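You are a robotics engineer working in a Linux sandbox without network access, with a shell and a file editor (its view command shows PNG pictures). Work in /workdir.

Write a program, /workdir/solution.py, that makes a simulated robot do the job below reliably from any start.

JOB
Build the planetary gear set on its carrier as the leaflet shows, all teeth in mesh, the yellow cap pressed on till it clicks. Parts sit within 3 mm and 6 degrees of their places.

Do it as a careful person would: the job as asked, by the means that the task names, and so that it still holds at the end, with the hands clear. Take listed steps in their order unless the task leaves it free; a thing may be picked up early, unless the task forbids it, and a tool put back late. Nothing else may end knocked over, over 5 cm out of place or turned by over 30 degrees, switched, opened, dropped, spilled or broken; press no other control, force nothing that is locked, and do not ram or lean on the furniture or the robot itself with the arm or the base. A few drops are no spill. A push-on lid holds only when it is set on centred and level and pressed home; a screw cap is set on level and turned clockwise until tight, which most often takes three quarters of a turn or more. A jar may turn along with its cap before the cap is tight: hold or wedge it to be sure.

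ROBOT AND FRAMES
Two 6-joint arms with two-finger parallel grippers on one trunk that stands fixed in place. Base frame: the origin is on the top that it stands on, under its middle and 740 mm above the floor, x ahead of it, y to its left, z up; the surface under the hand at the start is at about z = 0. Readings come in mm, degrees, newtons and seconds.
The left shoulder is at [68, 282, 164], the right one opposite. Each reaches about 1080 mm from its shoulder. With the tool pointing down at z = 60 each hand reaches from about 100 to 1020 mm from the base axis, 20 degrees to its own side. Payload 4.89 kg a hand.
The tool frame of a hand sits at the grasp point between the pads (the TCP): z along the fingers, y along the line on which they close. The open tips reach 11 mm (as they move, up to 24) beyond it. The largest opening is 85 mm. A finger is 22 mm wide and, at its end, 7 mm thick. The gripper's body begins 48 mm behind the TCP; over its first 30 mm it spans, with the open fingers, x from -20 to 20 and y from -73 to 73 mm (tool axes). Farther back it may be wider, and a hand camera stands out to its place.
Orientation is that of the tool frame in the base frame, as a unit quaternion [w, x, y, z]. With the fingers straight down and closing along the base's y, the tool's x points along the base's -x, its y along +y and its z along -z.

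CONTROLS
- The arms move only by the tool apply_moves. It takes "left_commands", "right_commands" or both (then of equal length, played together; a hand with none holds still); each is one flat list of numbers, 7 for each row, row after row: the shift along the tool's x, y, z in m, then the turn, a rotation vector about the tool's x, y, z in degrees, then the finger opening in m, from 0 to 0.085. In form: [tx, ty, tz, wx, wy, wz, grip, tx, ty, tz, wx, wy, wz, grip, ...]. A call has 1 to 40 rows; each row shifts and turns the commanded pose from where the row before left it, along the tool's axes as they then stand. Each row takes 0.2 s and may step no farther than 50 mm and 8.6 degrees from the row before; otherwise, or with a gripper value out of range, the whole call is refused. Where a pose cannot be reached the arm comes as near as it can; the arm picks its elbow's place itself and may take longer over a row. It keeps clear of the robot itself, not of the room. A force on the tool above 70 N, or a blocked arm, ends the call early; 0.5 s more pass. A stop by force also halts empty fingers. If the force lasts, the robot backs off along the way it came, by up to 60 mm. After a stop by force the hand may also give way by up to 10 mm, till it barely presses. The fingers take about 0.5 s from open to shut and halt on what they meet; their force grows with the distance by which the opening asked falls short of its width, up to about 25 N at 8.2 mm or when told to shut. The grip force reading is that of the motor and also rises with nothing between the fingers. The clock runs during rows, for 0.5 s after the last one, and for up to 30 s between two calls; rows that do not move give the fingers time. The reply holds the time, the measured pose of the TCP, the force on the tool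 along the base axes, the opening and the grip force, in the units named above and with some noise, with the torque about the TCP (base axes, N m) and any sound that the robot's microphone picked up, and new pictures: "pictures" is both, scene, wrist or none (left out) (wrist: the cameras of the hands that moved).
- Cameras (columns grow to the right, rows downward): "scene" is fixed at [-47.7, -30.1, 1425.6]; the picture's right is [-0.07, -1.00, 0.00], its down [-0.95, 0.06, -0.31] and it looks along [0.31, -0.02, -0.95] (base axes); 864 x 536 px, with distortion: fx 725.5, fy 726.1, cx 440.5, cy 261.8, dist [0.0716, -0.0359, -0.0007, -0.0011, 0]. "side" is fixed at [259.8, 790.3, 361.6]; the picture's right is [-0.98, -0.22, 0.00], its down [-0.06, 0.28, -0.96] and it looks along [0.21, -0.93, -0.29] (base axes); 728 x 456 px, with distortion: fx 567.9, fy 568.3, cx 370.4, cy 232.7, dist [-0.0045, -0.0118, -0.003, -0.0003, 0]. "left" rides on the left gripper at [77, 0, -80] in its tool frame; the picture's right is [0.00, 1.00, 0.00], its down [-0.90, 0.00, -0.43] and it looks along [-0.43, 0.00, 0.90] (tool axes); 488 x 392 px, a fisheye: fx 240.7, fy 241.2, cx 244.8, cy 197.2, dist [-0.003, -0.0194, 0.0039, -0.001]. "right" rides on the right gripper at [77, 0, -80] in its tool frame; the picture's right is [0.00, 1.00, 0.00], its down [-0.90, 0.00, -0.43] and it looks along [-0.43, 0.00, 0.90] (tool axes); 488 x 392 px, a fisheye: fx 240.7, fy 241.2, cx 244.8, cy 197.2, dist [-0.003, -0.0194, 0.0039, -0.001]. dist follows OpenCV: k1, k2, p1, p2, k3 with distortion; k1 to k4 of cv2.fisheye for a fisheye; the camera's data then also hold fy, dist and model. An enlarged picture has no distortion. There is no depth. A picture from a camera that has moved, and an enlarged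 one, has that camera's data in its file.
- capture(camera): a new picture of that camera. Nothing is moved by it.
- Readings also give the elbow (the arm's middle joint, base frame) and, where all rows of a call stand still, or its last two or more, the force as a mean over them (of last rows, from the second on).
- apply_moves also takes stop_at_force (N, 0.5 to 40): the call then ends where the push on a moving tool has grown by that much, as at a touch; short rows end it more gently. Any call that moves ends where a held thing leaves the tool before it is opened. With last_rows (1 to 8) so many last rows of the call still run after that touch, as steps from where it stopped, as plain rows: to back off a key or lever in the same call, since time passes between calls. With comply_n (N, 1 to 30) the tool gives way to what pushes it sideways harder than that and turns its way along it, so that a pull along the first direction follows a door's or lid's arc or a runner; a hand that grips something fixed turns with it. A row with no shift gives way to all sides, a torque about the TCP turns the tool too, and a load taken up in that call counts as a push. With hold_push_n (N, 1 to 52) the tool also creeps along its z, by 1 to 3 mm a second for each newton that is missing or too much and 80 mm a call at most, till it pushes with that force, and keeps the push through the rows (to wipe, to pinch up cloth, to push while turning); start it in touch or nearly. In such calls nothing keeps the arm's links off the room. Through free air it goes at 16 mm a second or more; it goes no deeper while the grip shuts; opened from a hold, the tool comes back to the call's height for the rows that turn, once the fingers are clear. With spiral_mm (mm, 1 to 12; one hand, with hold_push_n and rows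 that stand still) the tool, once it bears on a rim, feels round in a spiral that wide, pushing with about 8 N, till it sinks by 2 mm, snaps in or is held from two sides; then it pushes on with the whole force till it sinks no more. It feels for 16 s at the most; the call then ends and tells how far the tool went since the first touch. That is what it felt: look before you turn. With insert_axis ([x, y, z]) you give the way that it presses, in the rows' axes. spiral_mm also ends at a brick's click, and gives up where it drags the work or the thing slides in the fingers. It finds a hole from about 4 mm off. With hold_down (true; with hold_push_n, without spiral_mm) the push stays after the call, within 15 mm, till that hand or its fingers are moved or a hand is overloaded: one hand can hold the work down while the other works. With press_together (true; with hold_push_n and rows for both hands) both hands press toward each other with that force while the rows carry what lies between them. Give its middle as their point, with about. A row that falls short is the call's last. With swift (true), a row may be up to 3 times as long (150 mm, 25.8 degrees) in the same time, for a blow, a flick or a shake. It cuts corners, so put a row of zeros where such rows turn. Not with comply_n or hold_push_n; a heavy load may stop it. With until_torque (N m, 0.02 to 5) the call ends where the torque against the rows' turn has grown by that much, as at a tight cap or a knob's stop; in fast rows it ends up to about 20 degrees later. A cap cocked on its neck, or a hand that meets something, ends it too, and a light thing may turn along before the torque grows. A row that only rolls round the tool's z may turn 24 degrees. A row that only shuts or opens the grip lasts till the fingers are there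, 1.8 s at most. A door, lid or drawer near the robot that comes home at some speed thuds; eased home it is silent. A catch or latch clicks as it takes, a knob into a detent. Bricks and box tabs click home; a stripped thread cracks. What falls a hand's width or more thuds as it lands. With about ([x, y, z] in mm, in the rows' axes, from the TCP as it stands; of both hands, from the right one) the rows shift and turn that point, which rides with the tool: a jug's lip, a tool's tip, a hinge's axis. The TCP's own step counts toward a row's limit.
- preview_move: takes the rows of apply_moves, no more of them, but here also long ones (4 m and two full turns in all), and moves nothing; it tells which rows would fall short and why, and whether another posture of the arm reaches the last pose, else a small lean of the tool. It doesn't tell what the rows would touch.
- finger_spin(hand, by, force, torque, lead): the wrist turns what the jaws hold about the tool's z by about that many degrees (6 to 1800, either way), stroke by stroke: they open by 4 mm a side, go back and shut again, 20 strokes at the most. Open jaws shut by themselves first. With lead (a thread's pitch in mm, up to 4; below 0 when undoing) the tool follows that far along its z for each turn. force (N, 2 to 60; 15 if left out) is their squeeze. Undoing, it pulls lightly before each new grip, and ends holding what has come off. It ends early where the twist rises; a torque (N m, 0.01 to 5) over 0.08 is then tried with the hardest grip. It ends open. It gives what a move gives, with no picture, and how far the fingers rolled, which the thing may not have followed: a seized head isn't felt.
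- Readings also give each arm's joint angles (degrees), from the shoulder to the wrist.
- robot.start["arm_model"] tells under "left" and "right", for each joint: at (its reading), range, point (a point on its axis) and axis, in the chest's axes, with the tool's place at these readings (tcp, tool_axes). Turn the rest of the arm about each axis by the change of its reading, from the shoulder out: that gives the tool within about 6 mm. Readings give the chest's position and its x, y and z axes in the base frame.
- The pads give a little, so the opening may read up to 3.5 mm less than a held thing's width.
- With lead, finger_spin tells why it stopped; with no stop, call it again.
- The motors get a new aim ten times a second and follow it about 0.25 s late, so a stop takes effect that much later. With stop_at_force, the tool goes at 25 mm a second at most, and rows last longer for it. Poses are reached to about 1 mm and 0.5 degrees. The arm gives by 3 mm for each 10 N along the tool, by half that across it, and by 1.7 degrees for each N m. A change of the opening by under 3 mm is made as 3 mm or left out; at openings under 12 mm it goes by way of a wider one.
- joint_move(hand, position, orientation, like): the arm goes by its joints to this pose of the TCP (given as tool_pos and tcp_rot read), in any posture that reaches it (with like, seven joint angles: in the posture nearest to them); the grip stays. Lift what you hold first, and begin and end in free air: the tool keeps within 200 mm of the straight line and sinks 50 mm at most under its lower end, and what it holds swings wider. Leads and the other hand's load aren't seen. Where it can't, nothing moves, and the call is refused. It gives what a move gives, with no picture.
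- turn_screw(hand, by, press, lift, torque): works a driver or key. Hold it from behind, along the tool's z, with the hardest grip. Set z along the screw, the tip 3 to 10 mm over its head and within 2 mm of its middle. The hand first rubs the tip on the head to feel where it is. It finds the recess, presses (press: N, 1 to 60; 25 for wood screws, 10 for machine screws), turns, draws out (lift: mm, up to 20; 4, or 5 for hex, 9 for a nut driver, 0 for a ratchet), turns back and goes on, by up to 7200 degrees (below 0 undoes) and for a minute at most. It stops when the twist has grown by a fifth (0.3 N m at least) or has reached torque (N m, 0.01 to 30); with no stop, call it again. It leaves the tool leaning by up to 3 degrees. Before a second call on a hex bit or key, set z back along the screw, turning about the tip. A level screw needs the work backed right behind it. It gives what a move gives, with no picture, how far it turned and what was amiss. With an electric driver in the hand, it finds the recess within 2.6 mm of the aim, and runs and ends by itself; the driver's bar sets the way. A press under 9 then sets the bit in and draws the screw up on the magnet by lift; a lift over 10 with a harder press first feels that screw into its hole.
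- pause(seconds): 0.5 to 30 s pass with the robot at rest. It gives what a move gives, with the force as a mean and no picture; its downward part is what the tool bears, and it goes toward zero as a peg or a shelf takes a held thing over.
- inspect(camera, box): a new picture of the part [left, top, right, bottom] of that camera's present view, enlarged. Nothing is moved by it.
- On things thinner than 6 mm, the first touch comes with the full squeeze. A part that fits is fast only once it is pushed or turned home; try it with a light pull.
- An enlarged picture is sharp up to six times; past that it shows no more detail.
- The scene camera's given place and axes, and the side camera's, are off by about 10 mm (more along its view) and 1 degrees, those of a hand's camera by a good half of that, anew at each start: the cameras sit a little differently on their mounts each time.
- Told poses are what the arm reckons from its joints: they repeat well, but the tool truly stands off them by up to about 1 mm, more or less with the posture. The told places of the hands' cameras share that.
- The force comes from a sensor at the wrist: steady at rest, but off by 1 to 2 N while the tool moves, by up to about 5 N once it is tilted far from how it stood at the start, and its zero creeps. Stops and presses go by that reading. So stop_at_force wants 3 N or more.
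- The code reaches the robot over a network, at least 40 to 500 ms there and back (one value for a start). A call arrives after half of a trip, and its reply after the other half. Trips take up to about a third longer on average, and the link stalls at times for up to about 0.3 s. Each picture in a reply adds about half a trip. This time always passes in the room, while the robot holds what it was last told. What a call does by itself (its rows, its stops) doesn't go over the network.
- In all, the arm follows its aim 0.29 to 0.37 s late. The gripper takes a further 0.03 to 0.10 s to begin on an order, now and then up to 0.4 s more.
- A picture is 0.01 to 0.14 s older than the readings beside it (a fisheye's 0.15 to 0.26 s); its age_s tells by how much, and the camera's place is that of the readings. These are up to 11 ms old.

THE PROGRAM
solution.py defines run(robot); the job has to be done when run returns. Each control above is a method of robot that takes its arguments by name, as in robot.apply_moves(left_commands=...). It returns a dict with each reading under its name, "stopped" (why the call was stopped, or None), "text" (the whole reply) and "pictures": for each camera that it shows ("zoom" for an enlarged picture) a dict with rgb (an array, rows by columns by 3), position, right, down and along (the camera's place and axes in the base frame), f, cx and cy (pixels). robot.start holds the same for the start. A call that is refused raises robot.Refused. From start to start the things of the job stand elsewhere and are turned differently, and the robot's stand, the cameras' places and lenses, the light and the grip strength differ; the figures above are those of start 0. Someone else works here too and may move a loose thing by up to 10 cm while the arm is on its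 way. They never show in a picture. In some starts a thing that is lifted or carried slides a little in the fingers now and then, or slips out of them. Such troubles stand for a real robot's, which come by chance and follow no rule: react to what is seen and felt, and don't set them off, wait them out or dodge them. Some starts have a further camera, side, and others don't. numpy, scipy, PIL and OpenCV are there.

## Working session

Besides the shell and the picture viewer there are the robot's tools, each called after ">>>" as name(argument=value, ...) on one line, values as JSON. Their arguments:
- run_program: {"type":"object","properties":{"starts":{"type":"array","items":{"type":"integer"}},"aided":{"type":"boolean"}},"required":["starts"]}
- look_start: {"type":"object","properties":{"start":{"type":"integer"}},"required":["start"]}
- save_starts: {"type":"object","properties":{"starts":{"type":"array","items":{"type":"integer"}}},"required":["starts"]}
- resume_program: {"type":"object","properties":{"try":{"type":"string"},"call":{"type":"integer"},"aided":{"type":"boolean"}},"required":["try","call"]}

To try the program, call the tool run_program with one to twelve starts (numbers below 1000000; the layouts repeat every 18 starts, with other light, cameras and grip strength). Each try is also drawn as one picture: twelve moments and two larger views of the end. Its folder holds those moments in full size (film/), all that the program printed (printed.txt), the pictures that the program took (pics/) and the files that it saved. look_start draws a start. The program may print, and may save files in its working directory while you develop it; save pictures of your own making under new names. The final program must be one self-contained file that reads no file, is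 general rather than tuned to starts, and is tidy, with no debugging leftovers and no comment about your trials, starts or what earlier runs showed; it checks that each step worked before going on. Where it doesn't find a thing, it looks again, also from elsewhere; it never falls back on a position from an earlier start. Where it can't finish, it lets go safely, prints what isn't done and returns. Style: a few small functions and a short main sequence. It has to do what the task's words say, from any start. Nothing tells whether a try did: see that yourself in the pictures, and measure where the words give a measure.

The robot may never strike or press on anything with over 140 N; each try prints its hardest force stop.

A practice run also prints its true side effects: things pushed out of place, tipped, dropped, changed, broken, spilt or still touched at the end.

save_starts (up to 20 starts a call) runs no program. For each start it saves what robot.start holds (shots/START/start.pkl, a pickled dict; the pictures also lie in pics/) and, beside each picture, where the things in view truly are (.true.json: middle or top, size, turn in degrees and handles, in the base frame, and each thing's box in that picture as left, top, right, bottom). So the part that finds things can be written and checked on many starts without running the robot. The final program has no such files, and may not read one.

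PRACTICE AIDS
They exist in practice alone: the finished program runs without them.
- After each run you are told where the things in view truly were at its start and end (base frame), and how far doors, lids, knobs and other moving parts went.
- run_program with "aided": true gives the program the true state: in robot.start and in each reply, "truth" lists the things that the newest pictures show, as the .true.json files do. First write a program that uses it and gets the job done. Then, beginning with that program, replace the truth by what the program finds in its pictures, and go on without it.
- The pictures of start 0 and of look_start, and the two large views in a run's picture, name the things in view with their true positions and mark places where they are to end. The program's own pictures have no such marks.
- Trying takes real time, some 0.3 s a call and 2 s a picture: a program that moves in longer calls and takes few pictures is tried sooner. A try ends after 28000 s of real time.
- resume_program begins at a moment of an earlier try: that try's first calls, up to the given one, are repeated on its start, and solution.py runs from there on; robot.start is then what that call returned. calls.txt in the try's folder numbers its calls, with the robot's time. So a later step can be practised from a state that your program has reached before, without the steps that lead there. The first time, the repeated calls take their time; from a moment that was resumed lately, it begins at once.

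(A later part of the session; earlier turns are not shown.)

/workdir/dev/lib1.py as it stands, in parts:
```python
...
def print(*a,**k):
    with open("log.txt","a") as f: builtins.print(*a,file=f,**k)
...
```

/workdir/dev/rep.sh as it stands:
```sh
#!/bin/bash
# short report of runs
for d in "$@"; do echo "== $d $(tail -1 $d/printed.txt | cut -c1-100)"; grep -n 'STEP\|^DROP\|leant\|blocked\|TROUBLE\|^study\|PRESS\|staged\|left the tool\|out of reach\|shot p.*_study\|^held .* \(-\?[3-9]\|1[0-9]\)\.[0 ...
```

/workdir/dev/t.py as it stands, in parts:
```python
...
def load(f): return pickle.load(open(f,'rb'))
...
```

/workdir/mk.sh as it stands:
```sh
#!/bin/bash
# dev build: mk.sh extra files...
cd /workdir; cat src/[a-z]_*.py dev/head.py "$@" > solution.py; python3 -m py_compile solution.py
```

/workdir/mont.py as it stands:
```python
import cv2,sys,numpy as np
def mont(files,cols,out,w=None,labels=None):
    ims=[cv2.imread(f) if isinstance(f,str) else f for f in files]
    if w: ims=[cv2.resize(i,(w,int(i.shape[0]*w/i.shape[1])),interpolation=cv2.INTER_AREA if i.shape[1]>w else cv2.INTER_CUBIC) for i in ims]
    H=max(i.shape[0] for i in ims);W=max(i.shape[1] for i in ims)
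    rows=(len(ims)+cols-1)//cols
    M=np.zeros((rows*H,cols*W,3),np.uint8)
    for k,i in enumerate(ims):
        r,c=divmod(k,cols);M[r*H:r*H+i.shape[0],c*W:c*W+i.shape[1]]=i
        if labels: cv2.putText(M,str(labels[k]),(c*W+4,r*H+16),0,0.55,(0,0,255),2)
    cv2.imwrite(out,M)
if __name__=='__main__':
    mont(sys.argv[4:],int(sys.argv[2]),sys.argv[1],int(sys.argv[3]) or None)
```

>>> run_program(starts=[200,202,207,213,214,201,203,205,208,210])

```text
start 200: the program ran to its end; ended at 1102 s after 563 calls; force stops 0; side effects: none; picture: runs/027_start200/film.png
truly, at the start (base frame, mm): planet pin middle [427.0, 346.0, 26.0], turned -90.0 degrees; flanged bush middle [463.0, 235.0, 24.0], turned -77.0 degrees; planet gear middle [207.0, -117.0, 11.0], turned 66.0 degrees; planet pin middle [427.0, 292.0, 26.0], turned -90.0 degrees; flanged bush middle [333.0, 408.0, 9.0], turned 4.0 degrees; planet gear middle [302.0, -232.0, 11.0], turned -160.0 degrees; planet pin middle [427.0, 238.0, 26.0], turned -90.0 degrees; flanged bush middle [505.0, 390.0, 12.0], turned 94.0 degrees; planet gear middle [506.0, -9.0, 11.0], turned 150.0 degrees; planet pin middle [427.0, 184.0, 26.0], turned -90.0 degrees; flanged bush middle [239.0, -18.0, 12.0], turned 132.0 degrees; planet gear middle [614.0, -241.0, 11.0], turned -158.0 degrees; ring gear middle [301.0, -434.0, 9.0], turned 174.0 degrees; sun gear middle [449.0, 402.0, 36.0], turned -35.0 degrees; carrier plate middle [470.0, -190.0, 13.0], turned -90.0 degrees; ball bearing middle [524.0, 89.0, 5.0], turned -164.0 degrees
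truly, at the end (base frame, mm): planet pin middle [385.0, -40.0, 46.0], turned -137.0 degrees; flanged bush middle [385.0, -40.0, 46.0], turned -107.0 degrees; planet gear middle [384.0, 40.0, 48.0], turned 56.0 degrees; planet pin middle [345.0, 0.0, 46.0], turned -136.0 degrees; flanged bush middle [385.0, 40.0, 46.0], turned -165.0 degrees; planet gear middle [345.0, 0.0, 48.0], turned -147.0 degrees; planet pin middle [385.0, 40.0, 46.0], turned -104.0 degrees; flanged bush middle [345.0, 0.0, 46.0], turned 49.0 degrees; planet gear middle [425.0, 0.0, 48.0], turned 146.0 degrees; planet pin middle [425.0, 0.0, 46.0], turned -106.0 degrees; flanged bush middle [425.0, 0.0, 46.0], turned 116.0 degrees; planet gear middle [384.0, -40.0, 48.0], turned -124.0 degrees; ring gear middle [385.0, 1.0, 39.0], turned -128.0 degrees; sun gear middle [385.0, 0.0, 60.0], turned -90.0 degrees; carrier plate middle [385.0, 0.0, 62.0], turned -90.0 degrees; ball bearing middle [385.0, 0.0, 70.0], turned 164.0 degrees
Looking again: the bush is not where it was.
Looking again: the fingers did not get hold of the bearing.
The gear set is built.

start 202: the program ran to its end; ended at 1199 s after 612 calls; force stops 0; side effects: none; picture: runs/027_start202/film.png
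truly, at the start (base frame, mm): planet pin middle [427.0, 346.0, 26.0], turned -90.0 degrees; flanged bush middle [300.0, 268.0, 24.0], turned 119.0 degrees; planet gear middle [253.0, -37.0, 11.0], turned -105.0 degrees; planet pin middle [427.0, 292.0, 26.0], turned -90.0 degrees; flanged bush middle [396.0, 137.0, 12.0], turned -99.0 degrees; planet gear middle [276.0, -155.0, 11.0], turned 134.0 degrees; planet pin middle [427.0, 238.0, 26.0], turned -90.0 degrees; flanged bush middle [250.0, 297.0, 12.0], turned 52.0 degrees; planet gear middle [147.0, 34.0, 11.0], turned -50.0 degrees; planet pin middle [427.0, 184.0, 26.0], turned -90.0 degrees; flanged bush middle [494.0, 49.0, 12.0], turned 143.0 degrees; planet gear middle [140.0, -216.0, 11.0], turned 162.0 degrees; ring gear middle [231.0, -369.0, 9.0], turned 104.0 degrees; sun gear middle [552.0, 296.0, 18.0], turned 108.0 degrees; carrier plate middle [470.0, -190.0, 13.0], turned -90.0 degrees; ball bearing middle [549.0, -14.0, 5.0], turned -86.0 degrees
truly, at the end (base frame, mm): planet pin middle [385.0, -40.0, 46.0], turned -137.0 degrees; flanged bush middle [345.0, 0.0, 46.0], turned 96.0 degrees; planet gear middle [425.0, 0.0, 48.0], turned -121.0 degrees; planet pin middle [345.0, 0.0, 46.0], turned -124.0 degrees; flanged bush middle [385.0, 40.0, 46.0], turned -112.0 degrees; planet gear middle [385.0, 40.0, 48.0], turned 148.0 degrees; planet pin middle [385.0, 40.0, 46.0], turned -124.0 degrees; flanged bush middle [385.0, -40.0, 46.0], turned 22.0 degrees; planet gear middle [345.0, 0.0, 48.0], turned -33.0 degrees; planet pin middle [425.0, 0.0, 46.0], turned -102.0 degrees; flanged bush middle [425.0, 0.0, 46.0], turned 129.0 degrees; planet gear middle [385.0, -40.0, 48.0],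 turned 147.0 degrees; ring gear middle [385.0, 1.0, 39.0], turned 121.0 degrees; sun gear middle [385.0, 0.0, 60.0], turned -1.0 degrees; carrier plate middle [386.0, 0.0, 62.0], turned -90.0 degrees; ball bearing middle [385.0, 0.0, 70.0], turned -86.0 degrees
Looking again: the sun gear is not where it was.
Looking again: the right hand cannot take the sun gear after all.
The gear set is built.

start 207: the program ran to its end; ended at 1170 s after 584 calls; force stops 0; side effects: none; picture: runs/027_start207/film.png
truly, at the start (base frame, mm): planet pin middle [427.0, 446.0, 26.0], turned -90.0 degrees; flanged bush middle [241.0, 297.0, 12.0], turned 146.0 degrees; planet gear middle [194.0, 204.0, 11.0], turned 126.0 degrees; planet pin middle [427.0, 392.0, 26.0], turned -90.0 degrees; flanged bush middle [247.0, 113.0, 12.0], turned 150.0 degrees; planet gear middle [104.0, -131.0, 11.0], turned -52.0 degrees; planet pin middle [427.0, 338.0, 26.0], turned -90.0 degrees; flanged bush middle [522.0, 342.0, 12.0], turned -45.0 degrees; planet gear middle [515.0, 274.0, 11.0], turned 55.0 degrees; planet pin middle [427.0, 284.0, 26.0], turned -90.0 degrees; flanged bush middle [521.0, 55.0, 12.0], turned -139.0 degrees; planet gear middle [356.0, -55.0, 11.0], turned 72.0 degrees; ring gear middle [420.0, -327.0, 11.0], turned 179.0 degrees; sun gear middle [326.0, 493.0, 36.0], turned -43.0 degrees; carrier plate middle [470.0, -90.0, 13.0], turned -90.0 degrees; ball bearing middle [348.0, 245.0, 13.0], turned -179.0 degrees
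truly, at the end (base frame, mm): planet pin middle [385.0, 60.0, 46.0], turned -134.0 degrees; flanged bush middle [345.0, 100.0, 46.0], turned 102.0 degrees; planet gear middle [345.0, 100.0, 48.0], turned 146.0 degrees; planet pin middle [345.0, 100.0, 46.0], turned -135.0 degrees; flanged bush middle [385.0, 140.0, 46.0], turned 167.0 degrees; planet gear middle [385.0, 59.0, 48.0], turned -78.0 degrees; planet pin middle [385.0, 140.0, 46.0], turned -122.0 degrees; flanged bush middle [385.0, 60.0, 46.0], turned -88.0 degrees; planet gear middle [386.0, 140.0, 48.0], turned 34.0 degrees; planet pin middle [425.0, 100.0, 46.0], turned -102.0 degrees; flanged bush middle [425.0, 100.0, 46.0], turned -138.0 degrees; planet gear middle [426.0, 99.0, 48.0], turned 79.0 degrees; ring gear middle [385.0, 100.0, 39.0], turned -113.0 degrees; sun gear middle [385.0, 100.0, 60.0], turned -90.0 degrees; carrier plate middle [386.0, 100.0, 62.0], turned -90.0 degrees; ball bearing middle [385.0, 100.0, 70.0], turned -171.0 degrees
Looking again: the bush is not where it was.
Looking again: the fingers did not get hold of the ring gear.
Looking again: the bearing is not where it was.
The gear set is built.

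start 213: the program ran to its end; ended at 1052 s after 545 calls; force stops 0; side effects: none; picture: runs/027_start213/film.png
truly, at the start (base frame, mm): planet pin middle [427.0, 346.0, 26.0], turned -90.0 degrees; flanged bush middle [489.0, 371.0, 9.0], turned -87.0 degrees; planet gear middle [319.0, -264.0, 11.0], turned -59.0 degrees; planet pin middle [427.0, 292.0, 26.0], turned -90.0 degrees; flanged bush middle [358.0, 258.0, 24.0], turned -90.0 degrees; planet gear middle [195.0, 77.0, 11.0], turned 109.0 degrees; planet pin middle [427.0, 238.0, 26.0], turned -90.0 degrees; flanged bush middle [250.0, 182.0, 12.0], turned 134.0 degrees; planet gear middle [288.0, -130.0, 11.0], turned -92.0 degrees; planet pin middle [427.0, 184.0, 26.0], turned -90.0 degrees; flanged bush middle [337.0, 128.0, 12.0], turned 19.0 degrees; planet gear middle [365.0, -135.0, 11.0], turned 0.0 degrees; ring gear middle [259.0, -413.0, 9.0], turned 154.0 degrees; sun gear middle [269.0, 94.0, 36.0], turned 81.0 degrees; carrier plate middle [470.0, -190.0, 13.0], turned -90.0 degrees; ball bearing middle [533.0, 70.0, 5.0], turned 45.0 degrees
truly, at the end (base frame, mm): planet pin middle [385.0, -40.0, 46.0], turned -133.0 degrees; flanged bush middle [385.0, -40.0, 46.0], turned -96.0 degrees; planet gear middle [386.0, -40.0, 48.0], turned -33.0 degrees; planet pin middle [345.0, 0.0, 46.0], turned -122.0 degrees; flanged bush middle [345.0, 0.0, 46.0], turned -65.0 degrees; planet gear middle [385.0, 40.0, 48.0], turned 102.0 degrees; planet pin middle [385.0, 40.0, 46.0], turned -101.0 degrees; flanged bush middle [385.0, 40.0, 46.0], turned 133.0 degrees; planet gear middle [345.0, 0.0, 48.0], turned -78.0 degrees; planet pin middle [425.0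, 0.0, 46.0], turned -105.0 degrees; flanged bush middle [425.0, 0.0, 46.0], turned 63.0 degrees; planet gear middle [425.0, 0.0, 48.0], turned 13.0 degrees; ring gear middle [385.0, 0.0, 39.0], turned -97.0 degrees; sun gear middle [385.0, 0.0, 60.0], turned 90.0 degrees; carrier plate middle [385.0, 0.0, 62.0], turned -90.0 degrees; ball bearing middle [385.0, 0.0, 70.0], turned 30.0 degrees
Looking again: the bush is not where it was.
Looking again: the bush is not where it was.
The gear set is built.

start 214: the program ran to its end; ended at 1290 s after 607 calls; force stops 0; side effects: none; picture: runs/027_start214/film.png
truly, at the start (base frame, mm): planet pin middle [427.0, 346.0, 26.0], turned -90.0 degrees; flanged bush middle [213.0, 102.0, 12.0], turned 123.0 degrees; planet gear middle [528.0, -51.0, 11.0], turned -180.0 degrees; planet pin middle [427.0, 292.0, 26.0], turned -90.0 degrees; flanged bush middle [541.0, 179.0, 12.0], turned -28.0 degrees; planet gear middle [308.0, -129.0, 11.0], turned 130.0 degrees; planet pin middle [427.0, 238.0, 26.0], turned -90.0 degrees; flanged bush middle [538.0, 234.0, 12.0], turned -57.0 degrees; planet gear middle [520.0, 63.0, 11.0], turned -141.0 degrees; planet pin middle [427.0, 184.0, 26.0], turned -90.0 degrees; flanged bush middle [283.0, 54.0, 12.0], turned -90.0 degrees; planet gear middle [143.0, 31.0, 11.0], turned 20.0 degrees; ring gear middle [210.0, -307.0, 9.0], turned 105.0 degrees; sun gear middle [218.0, 41.0, 36.0], turned -153.0 degrees; carrier plate middle [470.0, -190.0, 13.0], turned -90.0 degrees; ball bearing middle [250.0, 264.0, 12.0], turned 20.0 degrees
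truly, at the end (base frame, mm): planet pin middle [385.0, -40.0, 46.0], turned -138.0 degrees; flanged bush middle [385.0, 41.0, 46.0], turned 137.0 degrees; planet gear middle [425.0, 1.0, 48.0], turned -170.0 degrees; planet pin middle [345.0, 0.0, 46.0], turned -135.0 degrees; flanged bush middle [345.0, 0.0, 46.0], turned -60.0 degrees; planet gear middle [345.0, 0.0, 48.0], turned 122.0 degrees; planet pin middle [385.0, 40.0, 46.0], turned -121.0 degrees; flanged bush middle [386.0, -40.0, 46.0], turned -89.0 degrees; planet gear middle [385.0, 40.0, 48.0], turned -170.0 degrees; planet pin middle [425.0, 0.0, 46.0], turned -104.0 degrees; flanged bush middle [425.0, 1.0, 46.0], turned -89.0 degrees; planet gear middle [386.0, -40.0, 48.0], turned 10.0 degrees; ring gear middle [385.0, 1.0, 39.0], turned 120.0 degrees; sun gear middle [385.0, 0.0, 60.0], turned -131.0 degrees; carrier plate middle [386.0, 0.0, 62.0], turned -90.0 degrees; ball bearing middle [385.0, 0.0, 70.0], turned -29.0 degrees
Setback: a hand was held up on its way.
Looking again: the ring gear is not in its place.
Setback: the planet gear slipped out of the fingers.
Looking again: the planet gear is not in its place.
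Looking again: the bearing is not where it was.
The gear set is built.

start 201: the program ran to its end; ended at 921 s after 529 calls; force stops 0; side effects: none; picture: runs/027_start201/film.png
truly, at the start (base frame, mm): planet pin middle [427.0, 446.0, 26.0], turned -90.0 degrees; flanged bush middle [202.0, 258.0, 12.0], turned -147.0 degrees; planet gear middle [251.0, 58.0, 11.0], turned -42.0 degrees; planet pin middle [427.0, 392.0, 26.0], turned -90.0 degrees; flanged bush middle [491.0, 425.0, 12.0], turned -47.0 degrees; planet gear middle [249.0, 138.0, 11.0], turned 161.0 degrees; planet pin middle [427.0, 338.0, 26.0], turned -90.0 degrees; flanged bush middle [546.0, 200.0, 12.0], turned 86.0 degrees; planet gear middle [412.0, -361.0, 11.0], turned -71.0 degrees; planet pin middle [427.0, 284.0, 26.0], turned -90.0 degrees; flanged bush middle [205.0, 392.0, 12.0], turned -77.0 degrees; planet gear middle [127.0, -60.0, 11.0], turned 176.0 degrees; ring gear middle [199.0, -257.0, 9.0], turned -85.0 degrees; sun gear middle [521.0, 507.0, 36.0], turned 142.0 degrees; carrier plate middle [472.0, -92.0, 13.0], turned -89.0 degrees; ball bearing middle [333.0, 316.0, 17.0], turned 147.0 degrees
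truly, at the end (base frame, mm): planet pin middle [385.0, 60.0, 46.0], turned -135.0 degrees; flanged bush middle [385.0, 140.0, 46.0], turned -147.0 degrees; planet gear middle [424.0, 100.0, 48.0], turned -11.0 degrees; planet pin middle [345.0, 100.0, 46.0], turned -135.0 degrees; flanged bush middle [385.0, 60.0, 46.0], turned -106.0 degrees; planet gear middle [385.0, 140.0, 48.0], turned 168.0 degrees; planet pin middle [385.0, 140.0, 46.0], turned -120.0 degrees; flanged bush middle [425.0, 100.0, 46.0], turned 71.0 degrees; planet gear middle [385.0, 60.0, 48.0], turned -34.0 degrees; planet pin middle [425.0, 100.0, 46.0], turned -104.0 degrees; flanged bush middle [345.0, 100.0, 46.0], turned -108.0 degrees; planet gear middle [345.0, 100.0, 48.0], turned 146.0 degrees; ring gear middle [384.0, 100.0, 39.0], turned -38.0 degrees; sun gear middle [385.0, 100.0, 60.0], turned 90.0 degrees; carrier plate middle [385.0, 100.0, 62.0], turned -90.0 degrees; ball bearing middle [385.0, 100.0, 70.0], turned 102.0 degrees
Looking again: the fingers did not get hold of the ring gear.
The gear set is built.

start 203: the program ran to its end; ended at 1065 s after 524 calls; force stops 0; side effects: none; picture: runs/027_start203/film.png
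truly, at the start (base frame, mm): planet pin middle [427.0, 346.0, 26.0], turned -90.0 degrees; flanged bush middle [484.0, 145.0, 12.0], turned -61.0 degrees; planet gear middle [351.0, -136.0, 11.0], turned -58.0 degrees; planet pin middle [427.0, 292.0, 26.0], turned -90.0 degrees; flanged bush middle [286.0, 66.0, 12.0], turned -24.0 degrees; planet gear middle [252.0, -3.0, 11.0], turned -105.0 degrees; planet pin middle [427.0, 238.0, 26.0], turned -90.0 degrees; flanged bush middle [166.0, 159.0, 12.0], turned 69.0 degrees; planet gear middle [512.0, 37.0, 11.0], turned 170.0 degrees; planet pin middle [427.0, 184.0, 26.0], turned -90.0 degrees; flanged bush middle [251.0, -101.0, 12.0], turned 64.0 degrees; planet gear middle [173.0, 66.0, 11.0], turned 96.0 degrees; ring gear middle [202.0, -242.0, 9.0], turned -113.0 degrees; sun gear middle [239.0, 308.0, 36.0], turned 99.0 degrees; carrier plate middle [470.0, -190.0, 13.0], turned -90.0 degrees; ball bearing middle [329.0, 278.0, 17.0], turned 19.0 degrees
truly, at the end (base frame, mm): planet pin middle [385.0, -40.0, 46.0], turned -135.0 degrees; flanged bush middle [385.0, 40.0, 46.0], turned -90.0 degrees; planet gear middle [345.0, 0.0, 48.0], turned -57.0 degrees; planet pin middle [345.0, 0.0, 46.0], turned -121.0 degrees; flanged bush middle [425.0, 0.0, 46.0], turned -39.0 degrees; planet gear middle [385.0, 40.0, 48.0], turned -125.0 degrees; planet pin middle [385.0, 40.0, 46.0], turned -121.0 degrees; flanged bush middle [385.0, -40.0, 46.0], turned 84.0 degrees; planet gear middle [425.0, 0.0, 48.0], turned 168.0 degrees; planet pin middle [425.0, 0.0, 46.0], turned -105.0 degrees; flanged bush middle [345.0, 0.0, 46.0], turned 63.0 degrees; planet gear middle [385.0, -40.0, 48.0], turned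 123.0 degrees; ring gear middle [385.0, 0.0, 39.0], turned -98.0 degrees; sun gear middle [385.0, 0.0, 60.0], turned 91.0 degrees; carrier plate middle [385.0, 0.0, 62.0], turned -90.0 degrees; ball bearing middle [385.0, 0.0, 70.0], turned 15.0 degrees
Looking again: the fingers did not get hold of the bearing.
The gear set is built.

start 205: the program ran to its end; ended at 2199 s after 1054 calls; force stops 0; side effects: none; picture: runs/027_start205/film.png
truly, at the start (base frame, mm): planet pin middle [377.0, 296.0, 26.0], turned -90.0 degrees; flanged bush middle [332.0, 140.0, 24.0], turned 43.0 degrees; planet gear middle [460.0, -22.0, 11.0], turned -114.0 degrees; planet pin middle [377.0, 242.0, 26.0], turned -90.0 degrees; flanged bush middle [162.0, 312.0, 12.0], turned -73.0 degrees; planet gear middle [130.0, 19.0, 11.0], turned -5.0 degrees; planet pin middle [377.0, 188.0, 26.0], turned -90.0 degrees; flanged bush middle [181.0, 267.0, 12.0], turned -120.0 degrees; planet gear middle [113.0, -299.0, 11.0], turned 170.0 degrees; planet pin middle [377.0, 134.0, 26.0], turned -90.0 degrees; flanged bush middle [194.0, -115.0, 12.0], turned -125.0 degrees; planet gear middle [313.0, -259.0, 11.0], turned 60.0 degrees; ring gear middle [341.0, -455.0, 11.0], turned 174.0 degrees; sun gear middle [207.0, -15.0, 36.0], turned -91.0 degrees; carrier plate middle [420.0, -240.0, 13.0], turned -90.0 degrees; ball bearing middle [279.0, 313.0, 17.0], turned -144.0 degrees
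truly, at the end (base frame, mm): planet pin middle [335.0, -90.0, 46.0], turned -145.0 degrees; flanged bush middle [336.0, -10.0, 46.0], turned 29.0 degrees; planet gear middle [375.0, -50.0, 48.0], turned -104.0 degrees; planet pin middle [295.0, -50.0, 46.0], turned -126.0 degrees; flanged bush middle [335.0, -90.0, 46.0], turned -89.0 degrees; planet gear middle [335.0, -10.0, 48.0], turned 8.0 degrees; planet pin middle [335.0, -10.0, 46.0], turned -95.0 degrees; flanged bush middle [295.0, -50.0, 46.0], turned -154.0 degrees; planet gear middle [335.0, -91.0, 48.0], turned 121.0 degrees; planet pin middle [375.0, -50.0, 46.0], turned -100.0 degrees; flanged bush middle [375.0, -50.0, 46.0], turned -138.0 degrees; planet gear middle [294.0, -50.0, 48.0], turned 75.0 degrees; ring gear middle [335.0, -50.0, 39.0], turned -144.0 degrees; sun gear middle [335.0, -50.0, 60.0], turned -19.0 degrees; carrier plate middle [335.0, -50.0, 62.0], turned -90.0 degrees; ball bearing middle [335.0, -50.0, 70.0], turned -176.0 degrees
Setback: a hand was held up on its way.
Looking again: the pin is not in its place.
Looking again: the planet gear is not where it was.
Looking again: the planet gear is not where it was.
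Setback: a hand was held up on its way.
Looking again: the planet gear is not in its place.
Looking again: the sun gear is not where it was.
Looking again: the sun gear is not where it was.
Looking again: a hand was held up on its way.
Looking again: a hand was held up on its way.
Looking again: a hand was held up on its way.
Looking again: a hand was held up on its way.
The gear set is built.

start 208: the program ran to its end; ended at 1117 s after 545 calls; force stops 0; side effects: none; picture: runs/027_start208/film.png
truly, at the start (base frame, mm): planet pin middle [377.0, 446.0, 26.0], turned -90.0 degrees; flanged bush middle [465.0, 331.0, 12.0], turned -22.0 degrees; planet gear middle [208.0, 164.0, 11.0], turned 113.0 degrees; planet pin middle [377.0, 392.0, 26.0], turned -90.0 degrees; flanged bush middle [464.0, 288.0, 12.0], turned -146.0 degrees; planet gear middle [121.0, -165.0, 11.0], turned 93.0 degrees; planet pin middle [377.0, 338.0, 26.0], turned -90.0 degrees; flanged bush middle [489.0, 200.0, 12.0], turned -109.0 degrees; planet gear middle [250.0, -83.0, 11.0], turned 107.0 degrees; planet pin middle [377.0, 284.0, 26.0], turned -90.0 degrees; flanged bush middle [237.0, 88.0, 12.0], turned 91.0 degrees; planet gear middle [104.0, -33.0, 11.0], turned -25.0 degrees; ring gear middle [380.0, -342.0, 14.0], turned -145.0 degrees; sun gear middle [479.0, 433.0, 36.0], turned -129.0 degrees; carrier plate middle [420.0, -90.0, 13.0], turned -90.0 degrees; ball bearing middle [130.0, 88.0, 5.0], turned 84.0 degrees
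truly, at the end (base frame, mm): planet pin middle [336.0, 60.0, 46.0], turned -147.0 degrees; flanged bush middle [336.0, 60.0, 46.0], turned -56.0 degrees; planet gear middle [375.0, 99.0, 48.0], turned 126.0 degrees; planet pin middle [295.0, 101.0, 46.0], turned -120.0 degrees; flanged bush middle [295.0, 101.0, 46.0], turned 174.0 degrees; planet gear middle [336.0, 60.0, 48.0], turned 71.0 degrees; planet pin middle [335.0, 140.0, 46.0], turned -123.0 degrees; flanged bush middle [336.0, 140.0, 46.0], turned -125.0 degrees; planet gear middle [336.0, 140.0, 48.0], turned 106.0 degrees; planet pin middle [375.0, 100.0, 46.0], turned -100.0 degrees; flanged bush middle [375.0, 99.0, 46.0], turned 83.0 degrees; planet gear middle [295.0, 101.0, 48.0], turned -52.0 degrees; ring gear middle [334.0, 100.0, 39.0], turned -128.0 degrees; sun gear middle [335.0, 100.0, 60.0], turned 150.0 degrees; carrier plate middle [335.0, 100.0, 62.0], turned -90.0 degrees; ball bearing middle [335.0, 100.0, 70.0], turned 115.0 degrees
Setback: a hand was held up on its way.
Looking again: the sun gear is not in its place.
The gear set is built.

start 210: the program ran to its end; ended at 1083 s after 530 calls; force stops 0; side effects: none; picture: runs/027_start210/film.png
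truly, at the start (base frame, mm): planet pin middle [327.0, 346.0, 26.0], turned -90.0 degrees; flanged bush middle [224.0, 400.0, 12.0], turned 0.0 degrees; planet gear middle [105.0, 18.0, 11.0], turned -22.0 degrees; planet pin middle [327.0, 292.0, 26.0], turned -90.0 degrees; flanged bush middle [333.0, 124.0, 12.0], turned 94.0 degrees; planet gear middle [413.0, -95.0, 11.0], turned -90.0 degrees; planet pin middle [327.0, 238.0, 26.0], turned -90.0 degrees; flanged bush middle [406.0, -12.0, 12.0], turned 54.0 degrees; planet gear middle [112.0, -72.0, 11.0], turned -127.0 degrees; planet pin middle [327.0, 184.0, 26.0], turned -90.0 degrees; flanged bush middle [231.0, 294.0, 24.0], turned -96.0 degrees; planet gear middle [133.0, -197.0, 11.0], turned -13.0 degrees; ring gear middle [293.0, -370.0, 15.0], turned -51.0 degrees; sun gear middle [142.0, 221.0, 36.0], turned 86.0 degrees; carrier plate middle [370.0, -190.0, 13.0], turned -90.0 degrees; ball bearing middle [422.0, 92.0, 5.0], turned -161.0 degrees
truly, at the end (base frame, mm): planet pin middle [285.0, -40.0, 46.0], turned -136.0 degrees; flanged bush middle [285.0, -40.0, 46.0], turned -60.0 degrees; planet gear middle [285.0, 40.0, 48.0], turned 12.0 degrees; planet pin middle [245.0, 0.0, 46.0], turned -123.0 degrees; flanged bush middle [285.0, 40.0, 46.0], turned 109.0 degrees; planet gear middle [326.0, 0.0, 48.0], turned -80.0 degrees; planet pin middle [285.0, 40.0, 46.0], turned -121.0 degrees; flanged bush middle [325.0, 0.0, 46.0], turned 54.0 degrees; planet gear middle [246.0, 0.0, 48.0], turned -146.0 degrees; planet pin middle [325.0, 0.0, 46.0], turned -103.0 degrees; flanged bush middle [246.0, 0.0, 46.0], turned -125.0 degrees; planet gear middle [285.0, -40.0, 48.0], turned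 -35.0 degrees; ring gear middle [285.0, 0.0, 39.0], turned 15.0 degrees; sun gear middle [285.0, 0.0, 60.0], turned 90.0 degrees; carrier plate middle [286.0, 1.0, 62.0], turned -90.0 degrees; ball bearing middle [285.0, 0.0, 70.0], turned -161.0 degrees
Looking again: the ring gear is not where it was.
The gear set is built.
```

```bash
cd /workdir; cp solution.py /tmp/solution_027.py; ls runs/027_start205 runs/027_start205/film; python3 -c "
from PIL import Image
print(Image.open('runs/027_start205/film.png').size)"; head -5 runs/027_start205/calls.txt | cut -c1-300; grep -c . runs/027_start205/calls.txt; grep -n -i 'stop\|click' runs/027_start205/calls.txt | cut -c1-200 | tail -40
```

```text
runs/027_start205:
calls.txt
film
film.png
pics
printed.txt
solution.py

runs/027_start205/film:
00_0s.png
01_67s.png
02_169s.png
03_262s.png
04_364s.png
05_504s.png
06_773s.png
07_1074s.png
08_1333s.png
09_1576s.png
10_1958s.png
11_2199s.png
(1280, 1000)
1 4.0 s apply_moves
2 4.0 s preview_move
3 6.2 s apply_moves
4 6.3 s inspect
5 6.5 s preview_move
1054
```

View /workdir/runs/027_start205/film.png

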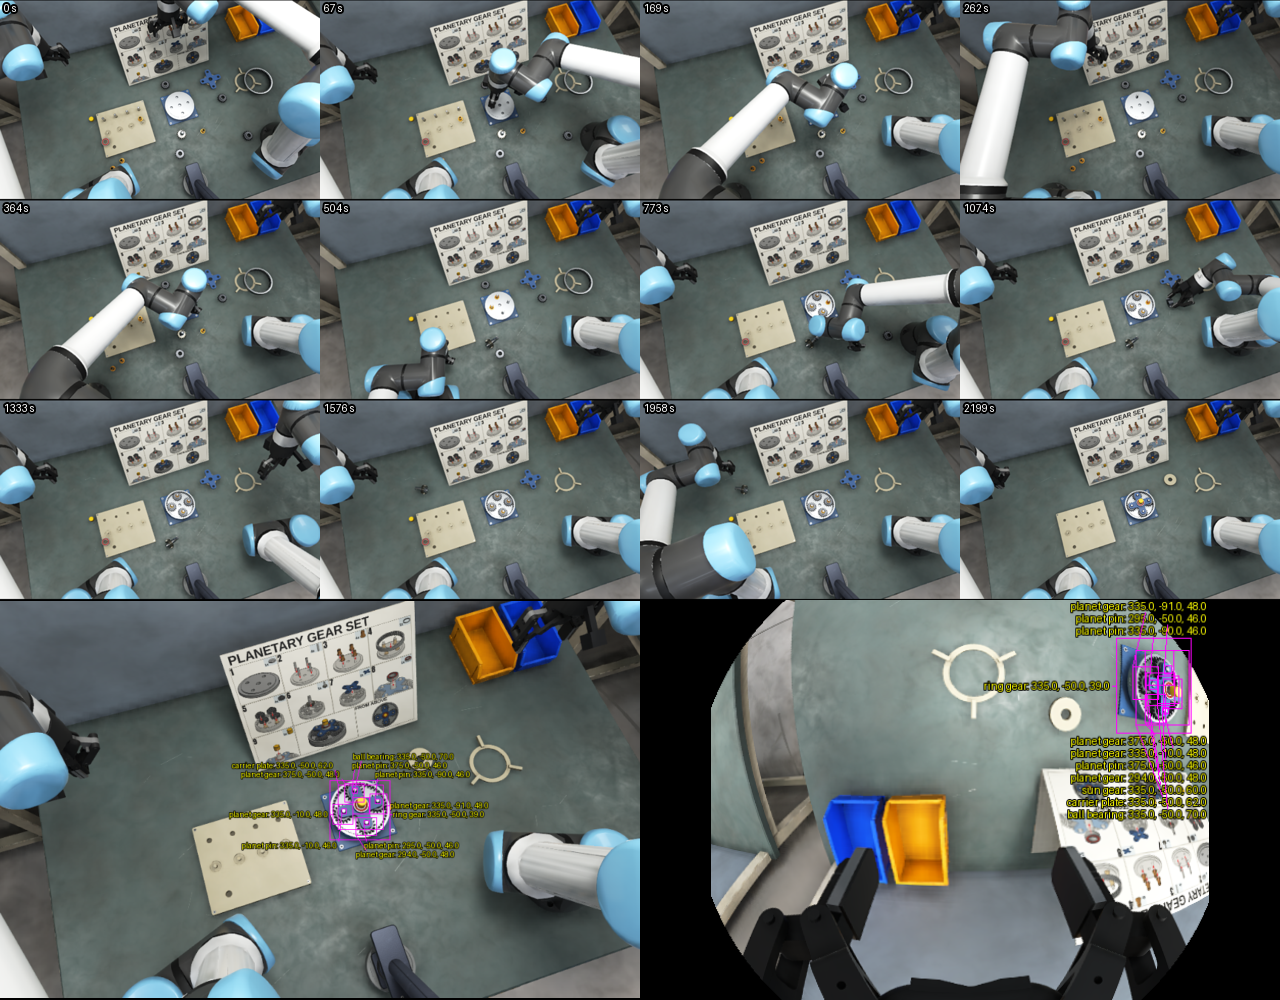

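```bash
cd /workdir && ./mk.sh && ls runs/027_start205/pics | wc -l && python3 mont.py v/b.png 2 700 runs/027_start205/film/04_364s.png runs/027_start205/film/05_504s.png runs/027_start205/film/08_1333s.png runs/027_start205/film/10_1958s.png
```

```text
520
```

>>> run_program(starts=[205,214,208], aided=true)

```text
start 205: the program ran to its end; ended at 1360 s after 743 calls; force stops 0; side effects: none; picture: runs/028_start205/film.png
truly, at the start (base frame, mm): planet pin middle [377.0, 296.0, 26.0], turned -90.0 degrees; flanged bush middle [332.0, 140.0, 24.0], turned 43.0 degrees; planet gear middle [460.0, -22.0, 11.0], turned -114.0 degrees; planet pin middle [377.0, 242.0, 26.0], turned -90.0 degrees; flanged bush middle [162.0, 312.0, 12.0], turned -73.0 degrees; planet gear middle [130.0, 19.0, 11.0], turned -5.0 degrees; planet pin middle [377.0, 188.0, 26.0], turned -90.0 degrees; flanged bush middle [181.0, 267.0, 12.0], turned -120.0 degrees; planet gear middle [113.0, -299.0, 11.0], turned 170.0 degrees; planet pin middle [377.0, 134.0, 26.0], turned -90.0 degrees; flanged bush middle [194.0, -115.0, 12.0], turned -125.0 degrees; planet gear middle [313.0, -259.0, 11.0], turned 60.0 degrees; ring gear middle [341.0, -455.0, 11.0], turned 174.0 degrees; sun gear middle [207.0, -15.0, 36.0], turned -91.0 degrees; carrier plate middle [420.0, -240.0, 13.0], turned -90.0 degrees; ball bearing middle [279.0, 313.0, 17.0], turned -144.0 degrees
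truly, at the end (base frame, mm): planet pin middle [335.0, -90.0, 46.0], turned 132.0 degrees; flanged bush middle [334.0, -10.0, 46.0], turned 28.0 degrees; planet gear middle [375.0, -50.0, 48.0], turned -123.0 degrees; planet pin middle [295.0, -50.0, 46.0], turned -121.0 degrees; flanged bush middle [335.0, -90.0, 46.0], turned -86.0 degrees; planet gear middle [334.0, -10.0, 48.0], turned 11.0 degrees; planet pin middle [335.0, -10.0, 46.0], turned -105.0 degrees; flanged bush middle [295.0, -50.0, 46.0], turned -151.0 degrees; planet gear middle [334.0, -90.0, 48.0], turned -124.0 degrees; planet pin middle [375.0, -50.0, 46.0], turned -102.0 degrees; flanged bush middle [375.0, -50.0, 46.0], turned -141.0 degrees; planet gear middle [295.0, -50.0, 48.0], turned 79.0 degrees; ring gear middle [335.0, -50.0, 39.0], turned -142.0 degrees; sun gear middle [335.0, -50.0, 60.0], turned -112.0 degrees; carrier plate middle [335.0, -50.0, 62.0], turned -90.0 degrees; ball bearing middle [335.0, -50.0, 70.0], turned -159.0 degrees
Looking again: the planet gear is not where it was.
Looking again: the planet gear is not where it was.
Looking again: the right hand cannot take the planet gear after all.
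The gear set is built.

start 214: the program ran to its end; ended at 1725 s after 742 calls; force stops 0; side effects: none; picture: runs/028_start214/film.png
truly, at the start (base frame, mm): planet pin middle [427.0, 346.0, 26.0], turned -90.0 degrees; flanged bush middle [213.0, 102.0, 12.0], turned 123.0 degrees; planet gear middle [528.0, -51.0, 11.0], turned -180.0 degrees; planet pin middle [427.0, 292.0, 26.0], turned -90.0 degrees; flanged bush middle [541.0, 179.0, 12.0], turned -28.0 degrees; planet gear middle [308.0, -129.0, 11.0], turned 130.0 degrees; planet pin middle [427.0, 238.0, 26.0], turned -90.0 degrees; flanged bush middle [538.0, 234.0, 12.0], turned -57.0 degrees; planet gear middle [520.0, 63.0, 11.0], turned -141.0 degrees; planet pin middle [427.0, 184.0, 26.0], turned -90.0 degrees; flanged bush middle [283.0, 54.0, 12.0], turned -90.0 degrees; planet gear middle [143.0, 31.0, 11.0], turned 20.0 degrees; ring gear middle [210.0, -307.0, 9.0], turned 105.0 degrees; sun gear middle [218.0, 41.0, 36.0], turned -153.0 degrees; carrier plate middle [470.0, -190.0, 13.0], turned -90.0 degrees; ball bearing middle [250.0, 264.0, 12.0], turned 20.0 degrees
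truly, at the end (base frame, mm): planet pin middle [385.0, -40.0, 46.0], turned -130.0 degrees; flanged bush middle [385.0, 40.0, 46.0], turned 138.0 degrees; planet gear middle [425.0, 0.0, 48.0], turned -171.0 degrees; planet pin middle [345.0, 0.0, 46.0], turned -135.0 degrees; flanged bush middle [345.0, 0.0, 46.0], turned -57.0 degrees; planet gear middle [384.0, -40.0, 48.0], turned 8.0 degrees; planet pin middle [385.0, 40.0, 46.0], turned -121.0 degrees; flanged bush middle [385.0, -40.0, 46.0], turned -85.0 degrees; planet gear middle [385.0, 40.0, 48.0], turned -147.0 degrees; planet pin middle [425.0, 0.0, 46.0], turned -105.0 degrees; flanged bush middle [425.0, 0.0, 46.0], turned -89.0 degrees; planet gear middle [345.0, 0.0, 48.0], turned 10.0 degrees; ring gear middle [385.0, 0.0, 39.0], turned 134.0 degrees; sun gear middle [385.0, 0.0, 60.0], turned -134.0 degrees; carrier plate middle [385.0, 0.0, 62.0], turned -90.0 degrees; ball bearing middle [385.0, 0.0, 70.0], turned -56.0 degrees
Setback: a hand was held up on its way.
Looking again: the planet gear is not in its place.
Setback: a hand was held up on its way.
Looking again: the planet gear is not in its place.
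Looking again: the planet gear is not where it was.
Looking again: the planet gear is not where it was.
Looking again: the bearing is not where it was.
The gear set is built.

start 208: the program ran to its end; ended at 968 s after 489 calls; force stops 0; side effects: none; picture: runs/028_start208/film.png
truly, at the start (base frame, mm): planet pin middle [377.0, 446.0, 26.0], turned -90.0 degrees; flanged bush middle [465.0, 331.0, 12.0], turned -22.0 degrees; planet gear middle [208.0, 164.0, 11.0], turned 113.0 degrees; planet pin middle [377.0, 392.0, 26.0], turned -90.0 degrees; flanged bush middle [464.0, 288.0, 12.0], turned -146.0 degrees; planet gear middle [121.0, -165.0, 11.0], turned 93.0 degrees; planet pin middle [377.0, 338.0, 26.0], turned -90.0 degrees; flanged bush middle [489.0, 200.0, 12.0], turned -109.0 degrees; planet gear middle [250.0, -83.0, 11.0], turned 107.0 degrees; planet pin middle [377.0, 284.0, 26.0], turned -90.0 degrees; flanged bush middle [237.0, 88.0, 12.0], turned 91.0 degrees; planet gear middle [104.0, -33.0, 11.0], turned -25.0 degrees; ring gear middle [380.0, -342.0, 14.0], turned -145.0 degrees; sun gear middle [479.0, 433.0, 36.0], turned -129.0 degrees; carrier plate middle [420.0, -90.0, 13.0], turned -90.0 degrees; ball bearing middle [130.0, 88.0, 5.0], turned 84.0 degrees
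truly, at the end (base frame, mm): planet pin middle [335.0, 61.0, 46.0], turned -147.0 degrees; flanged bush middle [335.0, 61.0, 46.0], turned -50.0 degrees; planet gear middle [376.0, 101.0, 48.0], turned 124.0 degrees; planet pin middle [295.0, 101.0, 46.0], turned -146.0 degrees; flanged bush middle [295.0, 101.0, 46.0], turned 168.0 degrees; planet gear middle [335.0, 61.0, 48.0], turned 79.0 degrees; planet pin middle [335.0, 141.0, 46.0], turned -124.0 degrees; flanged bush middle [335.0, 141.0, 46.0], turned -139.0 degrees; planet gear middle [335.0, 141.0, 48.0], turned 101.0 degrees; planet pin middle [375.0, 101.0, 46.0], turned -124.0 degrees; flanged bush middle [376.0, 101.0, 46.0], turned 61.0 degrees; planet gear middle [295.0, 101.0, 48.0], turned -57.0 degrees; ring gear middle [335.0, 101.0, 39.0], turned -120.0 degrees; sun gear middle [335.0, 101.0, 60.0], turned 179.0 degrees; carrier plate middle [336.0, 101.0, 62.0], turned -90.0 degrees; ball bearing middle [335.0, 101.0, 70.0], turned 54.0 degrees
The gear set is built.
```

```bash
cd /workdir && N=40 dev/rep.sh runs/028_*; ls runs/027_start205/pics | head -6; cat runs/027_start205/pics/$(ls runs/027_start205/pics | grep json | sed -n 3p)
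```

```text
== runs/028_start205 The gear set is built.
 s 58:study bush [ 190.7 -106.6 12. ] 0.8 [ 193.0 -115.4 0.9] tilt 1.1 yaw 0.0 p009 
 s12 519:PLAN planet gear [ 110.6 -299.7 0. ] tilt 0.0 yaw 12.0 | right [ 114.1 -288.8 25.3] tilt 48.0 yaw 72.0 staged
 s12 523:T the planet gear is not where it was [ 110.6 -299.7 11. ]
 s12 559:study planet gear [ 110.6 -299.7 11. ] 0.8 [ 111.3 -300.1 -0.0] tilt 0.2 yaw -9.4 p095 
 s12 616:PLAN planet gear [ 111.3 -300.1 -0.0] tilt 0.2 yaw -9.4 | right [ 115.9 -289.6 25.3 ] tilt 48.1 yaw 65.7 staged
 s12 635:PLAN planet gear [ 306. -183.1 21.9 ] tilt 90.0 yaw -0.0 | right [ 307.9 -208.4 33.1] tilt 43.0 yaw 86.2 staged
 s12 639:T the planet gear is not where it was [ 306. -194.1 21.9 ]
 s12 673:study planet gear [ 327.0 -193.4 11. ] 0.4 [ 305.1 -183.1 23.5] tilt 90.9 yaw -89.0 p119 [planet gear, [307, -194, 22], 90]
 s12 682:T the right hand cannot take the planet gear after all [ 305.5 -194.0 22.5]
 s12 716:study planet gear [ 327.0 -189.4 11. ] 0.4 [ 305.3 -183.5 23.2] tilt 89.7 yaw -89.1 p140 [planet gear, [307, -194, 22], 90]
 s12 720:PLAN planet gear [ 305.3 -183.5 23.2] tilt 89.7 yaw -89.1 | right [ 307.4 -208.8 34.6] tilt 42.7 yaw 86.3 staged
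 s17 897:PRESS 25 0.3 True
== runs/028_start208 The gear set is built.
 s8 305:held 0.4 moved [-1.1 0.6 3.0] turned [-0.0 0.1 -0.3]
 s17 598:PRESS 25 0.2 True
== runs/028_start214 The gear set is built.
 s8 302:held 0.3 moved [-0.7 0.4 8.4] turned [-4.5 0.2 -0.1 ]
 s9 337: r t634 [504.2 -38.2 128.1] open 0.0 15.7 SLIP row 4
 s9 338:T a hand was held up on its way [504.0 -38.4 89.0]
 s9 376:study planet gear [528.1 -50.4 11. ] 0.7 [527.5 -49.7 0.4] tilt 0.3 yaw -1.5 p074 [ball bearing, [250, 264, 12], 25]
 s11 469: r t842 [345.2 1. 127.7] open 0.0 15.2 SLIP row 9
 s11 470:T a hand was held up on its way [345.2 1.1 89.3]
 s11 520:study planet gear [381.5 -3.1 94.3] 0.1 [358.9 -31.0 38.4] tilt 2.9 yaw 0.9 p108 [planet gear, [354, -39, 53], 132, ball bearing, [250, 264, 12], 25]
 s11 525:study planet gear [373.6 -34.2 38.3] 0.3 [357.8 -30.7 60.3] tilt 131.0 yaw -113.3 p110 [planet gear, [354, -39, 53], 132, ball bearing, [250, 264, 12], 25]
 s11 530:study planet gear [354.2 -14.7 38.3] 0.3 [357.9 -30.8 59.4] tilt 130.9 yaw -112.3 p112 [planet gear, [354, -39, 53], 132, ball bearing, [250, 264, 12], 25]
 s11 535:study planet gear [350.2 -45.8 38.3] 0.4 [357.8 -30.6 60.2] tilt 131.2 yaw -113.9 p114 [planet gear, [354, -39, 53], 132, ball bearing, [250, 264, 12], 25]
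 s11 539:PLAN planet gear [357.8 -30.6 60.2] tilt 131.2 yaw -113.9 | right [350.3 -31.9 77.8 ] tilt 21.0 yaw 44.9 staged
 s11 568:T the planet gear is not where it was [ 306. -174.7 21.9 ]
 s11 610:study planet gear [ 307.1 -197.4 11. ] 0.5 [ 316.1 -173.5 22.3] tilt 89.9 yaw -173.3 p138 [planet gear, [305, -174, 22], 90, ball bearing, [250, 264, 12], 25]
 s12 656:PLAN planet gear [ 316.1 -173.5 22.3] tilt 89.9 yaw -173.3 | right [ 290.8 -171.9 33.6] tilt 42.8 yaw 4.8 staged
 s12 683:T the planet gear is not where it was [ 358.5 -292.0 10.9]
 s12 717:study planet gear [ 370.9 -273.2 11. ] 0.5 [ 361.7 -290.4 6.8] tilt 18.8 yaw -142.5 p168 [planet gear, [358, -292, 18], 19, ball bearing, [250, 264, 12], 25]
 s15 821:T the bearing is not where it was [250.9 266.8 5. ]
 s15 857:study bearing [250.9 266.8 5. ] 0.9 [252.7 265.3 6.8] tilt 24.9 yaw 179.6 p204 [ball bearing, [250, 264, 12], 25]
 s17 920:PRESS 25 1.2 True
000_left.json
000_left.png
000_right.json
000_right.png
000_scene.json
000_scene.png
{"position": [46.8, 140.3, 1071.5], "right": [-0.31, -0.9508, 0.0], "down": [-0.897, 0.2924, -0.3315], "along": [0.3152, -0.1028, -0.9435], "f": 635.2, "cx": 440.5, "cy": 261.8, "fy": 635.7, "dist": [0.0716, -0.0359, -0.0007, -0.0011, 0], "model": "radial", "age_s": 0.131}
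```

View /workdir/v/b.png

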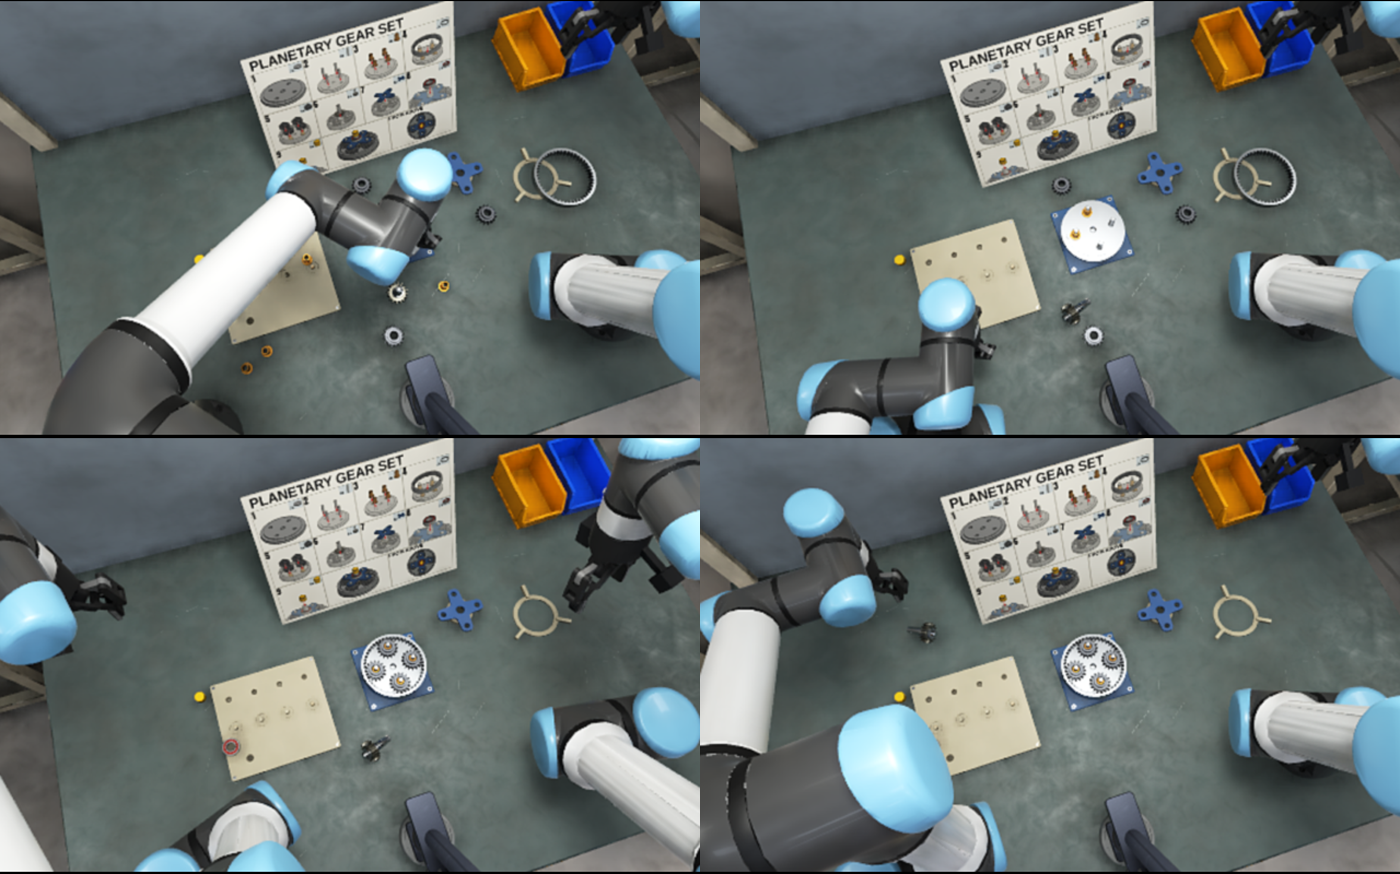

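```bash
cd /workdir && cat > /tmp/t2.py <<'E'
import json,glob,re,sys,os
import numpy as np
run=sys.argv[1]; t0,t1=map(float,sys.argv[2:4])
calls=[l.split() for l in open(run+'/calls.txt')]
files=sorted(glob.glob(run+'/pics/*.json'))
zoom=[f for f in files if not os.path.basename(f).startswith('000')]
ins=[c for c in calls if c[3]=='inspect']
print(len(zoom),len(ins),zoom[:2])
for f,c in zip(zoom,ins):
    if t0<=float(c[1])<=t1:
        j=json.load(open(f)); p=np.array(j['position']); a=np.array(j['along']); g=p+a*(15-p[2])/a[2]
        print(os.path.basename(f),c[0],c[1],p.round(),'at',g.round()[:2], 'f',round(j['f']))
E
python3 /tmp/t2.py runs/027_start205 360 520
```

```text
256 256 ['runs/027_start205/pics/005_zoom.json', 'runs/027_start205/pics/008_zoom.json']
1096_zoom.json 167 365.6 [296.  17. 223.] at [344. -69.] f 579
1099_zoom.json 169 369.6 [296.  17. 192.] at [337. -56.] f 579
1107_zoom.json 173 376.2 [298.  10. 249.] at [355. -87.] f 794
1109_zoom.json 176 378.6 [382.  -0. 250.] at [303. -80.] f 596
115_zoom.json 184 390.3 [265. -65. 250.] at [375. -40.] f 591
117_zoom.json 187 394.2 [405. 437. 420.] at [600. 444.] f 397
120_zoom.json 193 406.7 [409. 166. 420.] at [560.  55.] f 399
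122_zoom.json 195 410.6 [131. 171. 420.] at [185. -15.] f 394
124_zoom.json 200 420.8 [225. 365. 422.] at [299. 340.] f 394
127_zoom.json 203 423.2 [ 408. -437.  419.] at [ 598. -446.] f 389
130_zoom.json 212 436.1 [ 407. -166.  420.] at [563. -55.] f 391
132_zoom.json 219 448.1 [ 132. -171.  421.] at [186.  15.] f 391
134_zoom.json 221 452.0 [ 226. -364.  423.] at [ 296. -342.] f 393
139_zoom.json 226 461.1 [357. 222. 211.] at [435. 169.] f 652
142_zoom.json 229 463.4 [396. 280. 211.] at [474. 228.] f 587
146_zoom.json 237 473.5 [391. 265. 209.] at [449. 144.] f 793
149_zoom.json 244 485.3 [335. 291. 182.] at [384. 184.] f 898
159_zoom.json 246 489.2 [285.  51. 181.] at [333. -11.] f 615
167_zoom.json 250 494.1 [291.  44. 250.] at [359. -44.] f 990
169_zoom.json 253 497.1 [377.   5. 250.] at [306. -83.] f 596
173_zoom.json 261 508.4 [361. 248. 220.] at [447. 203.] f 796
177_zoom.json 268 520.0 [307. 278. 196.] at [383. 238.] f 906
```

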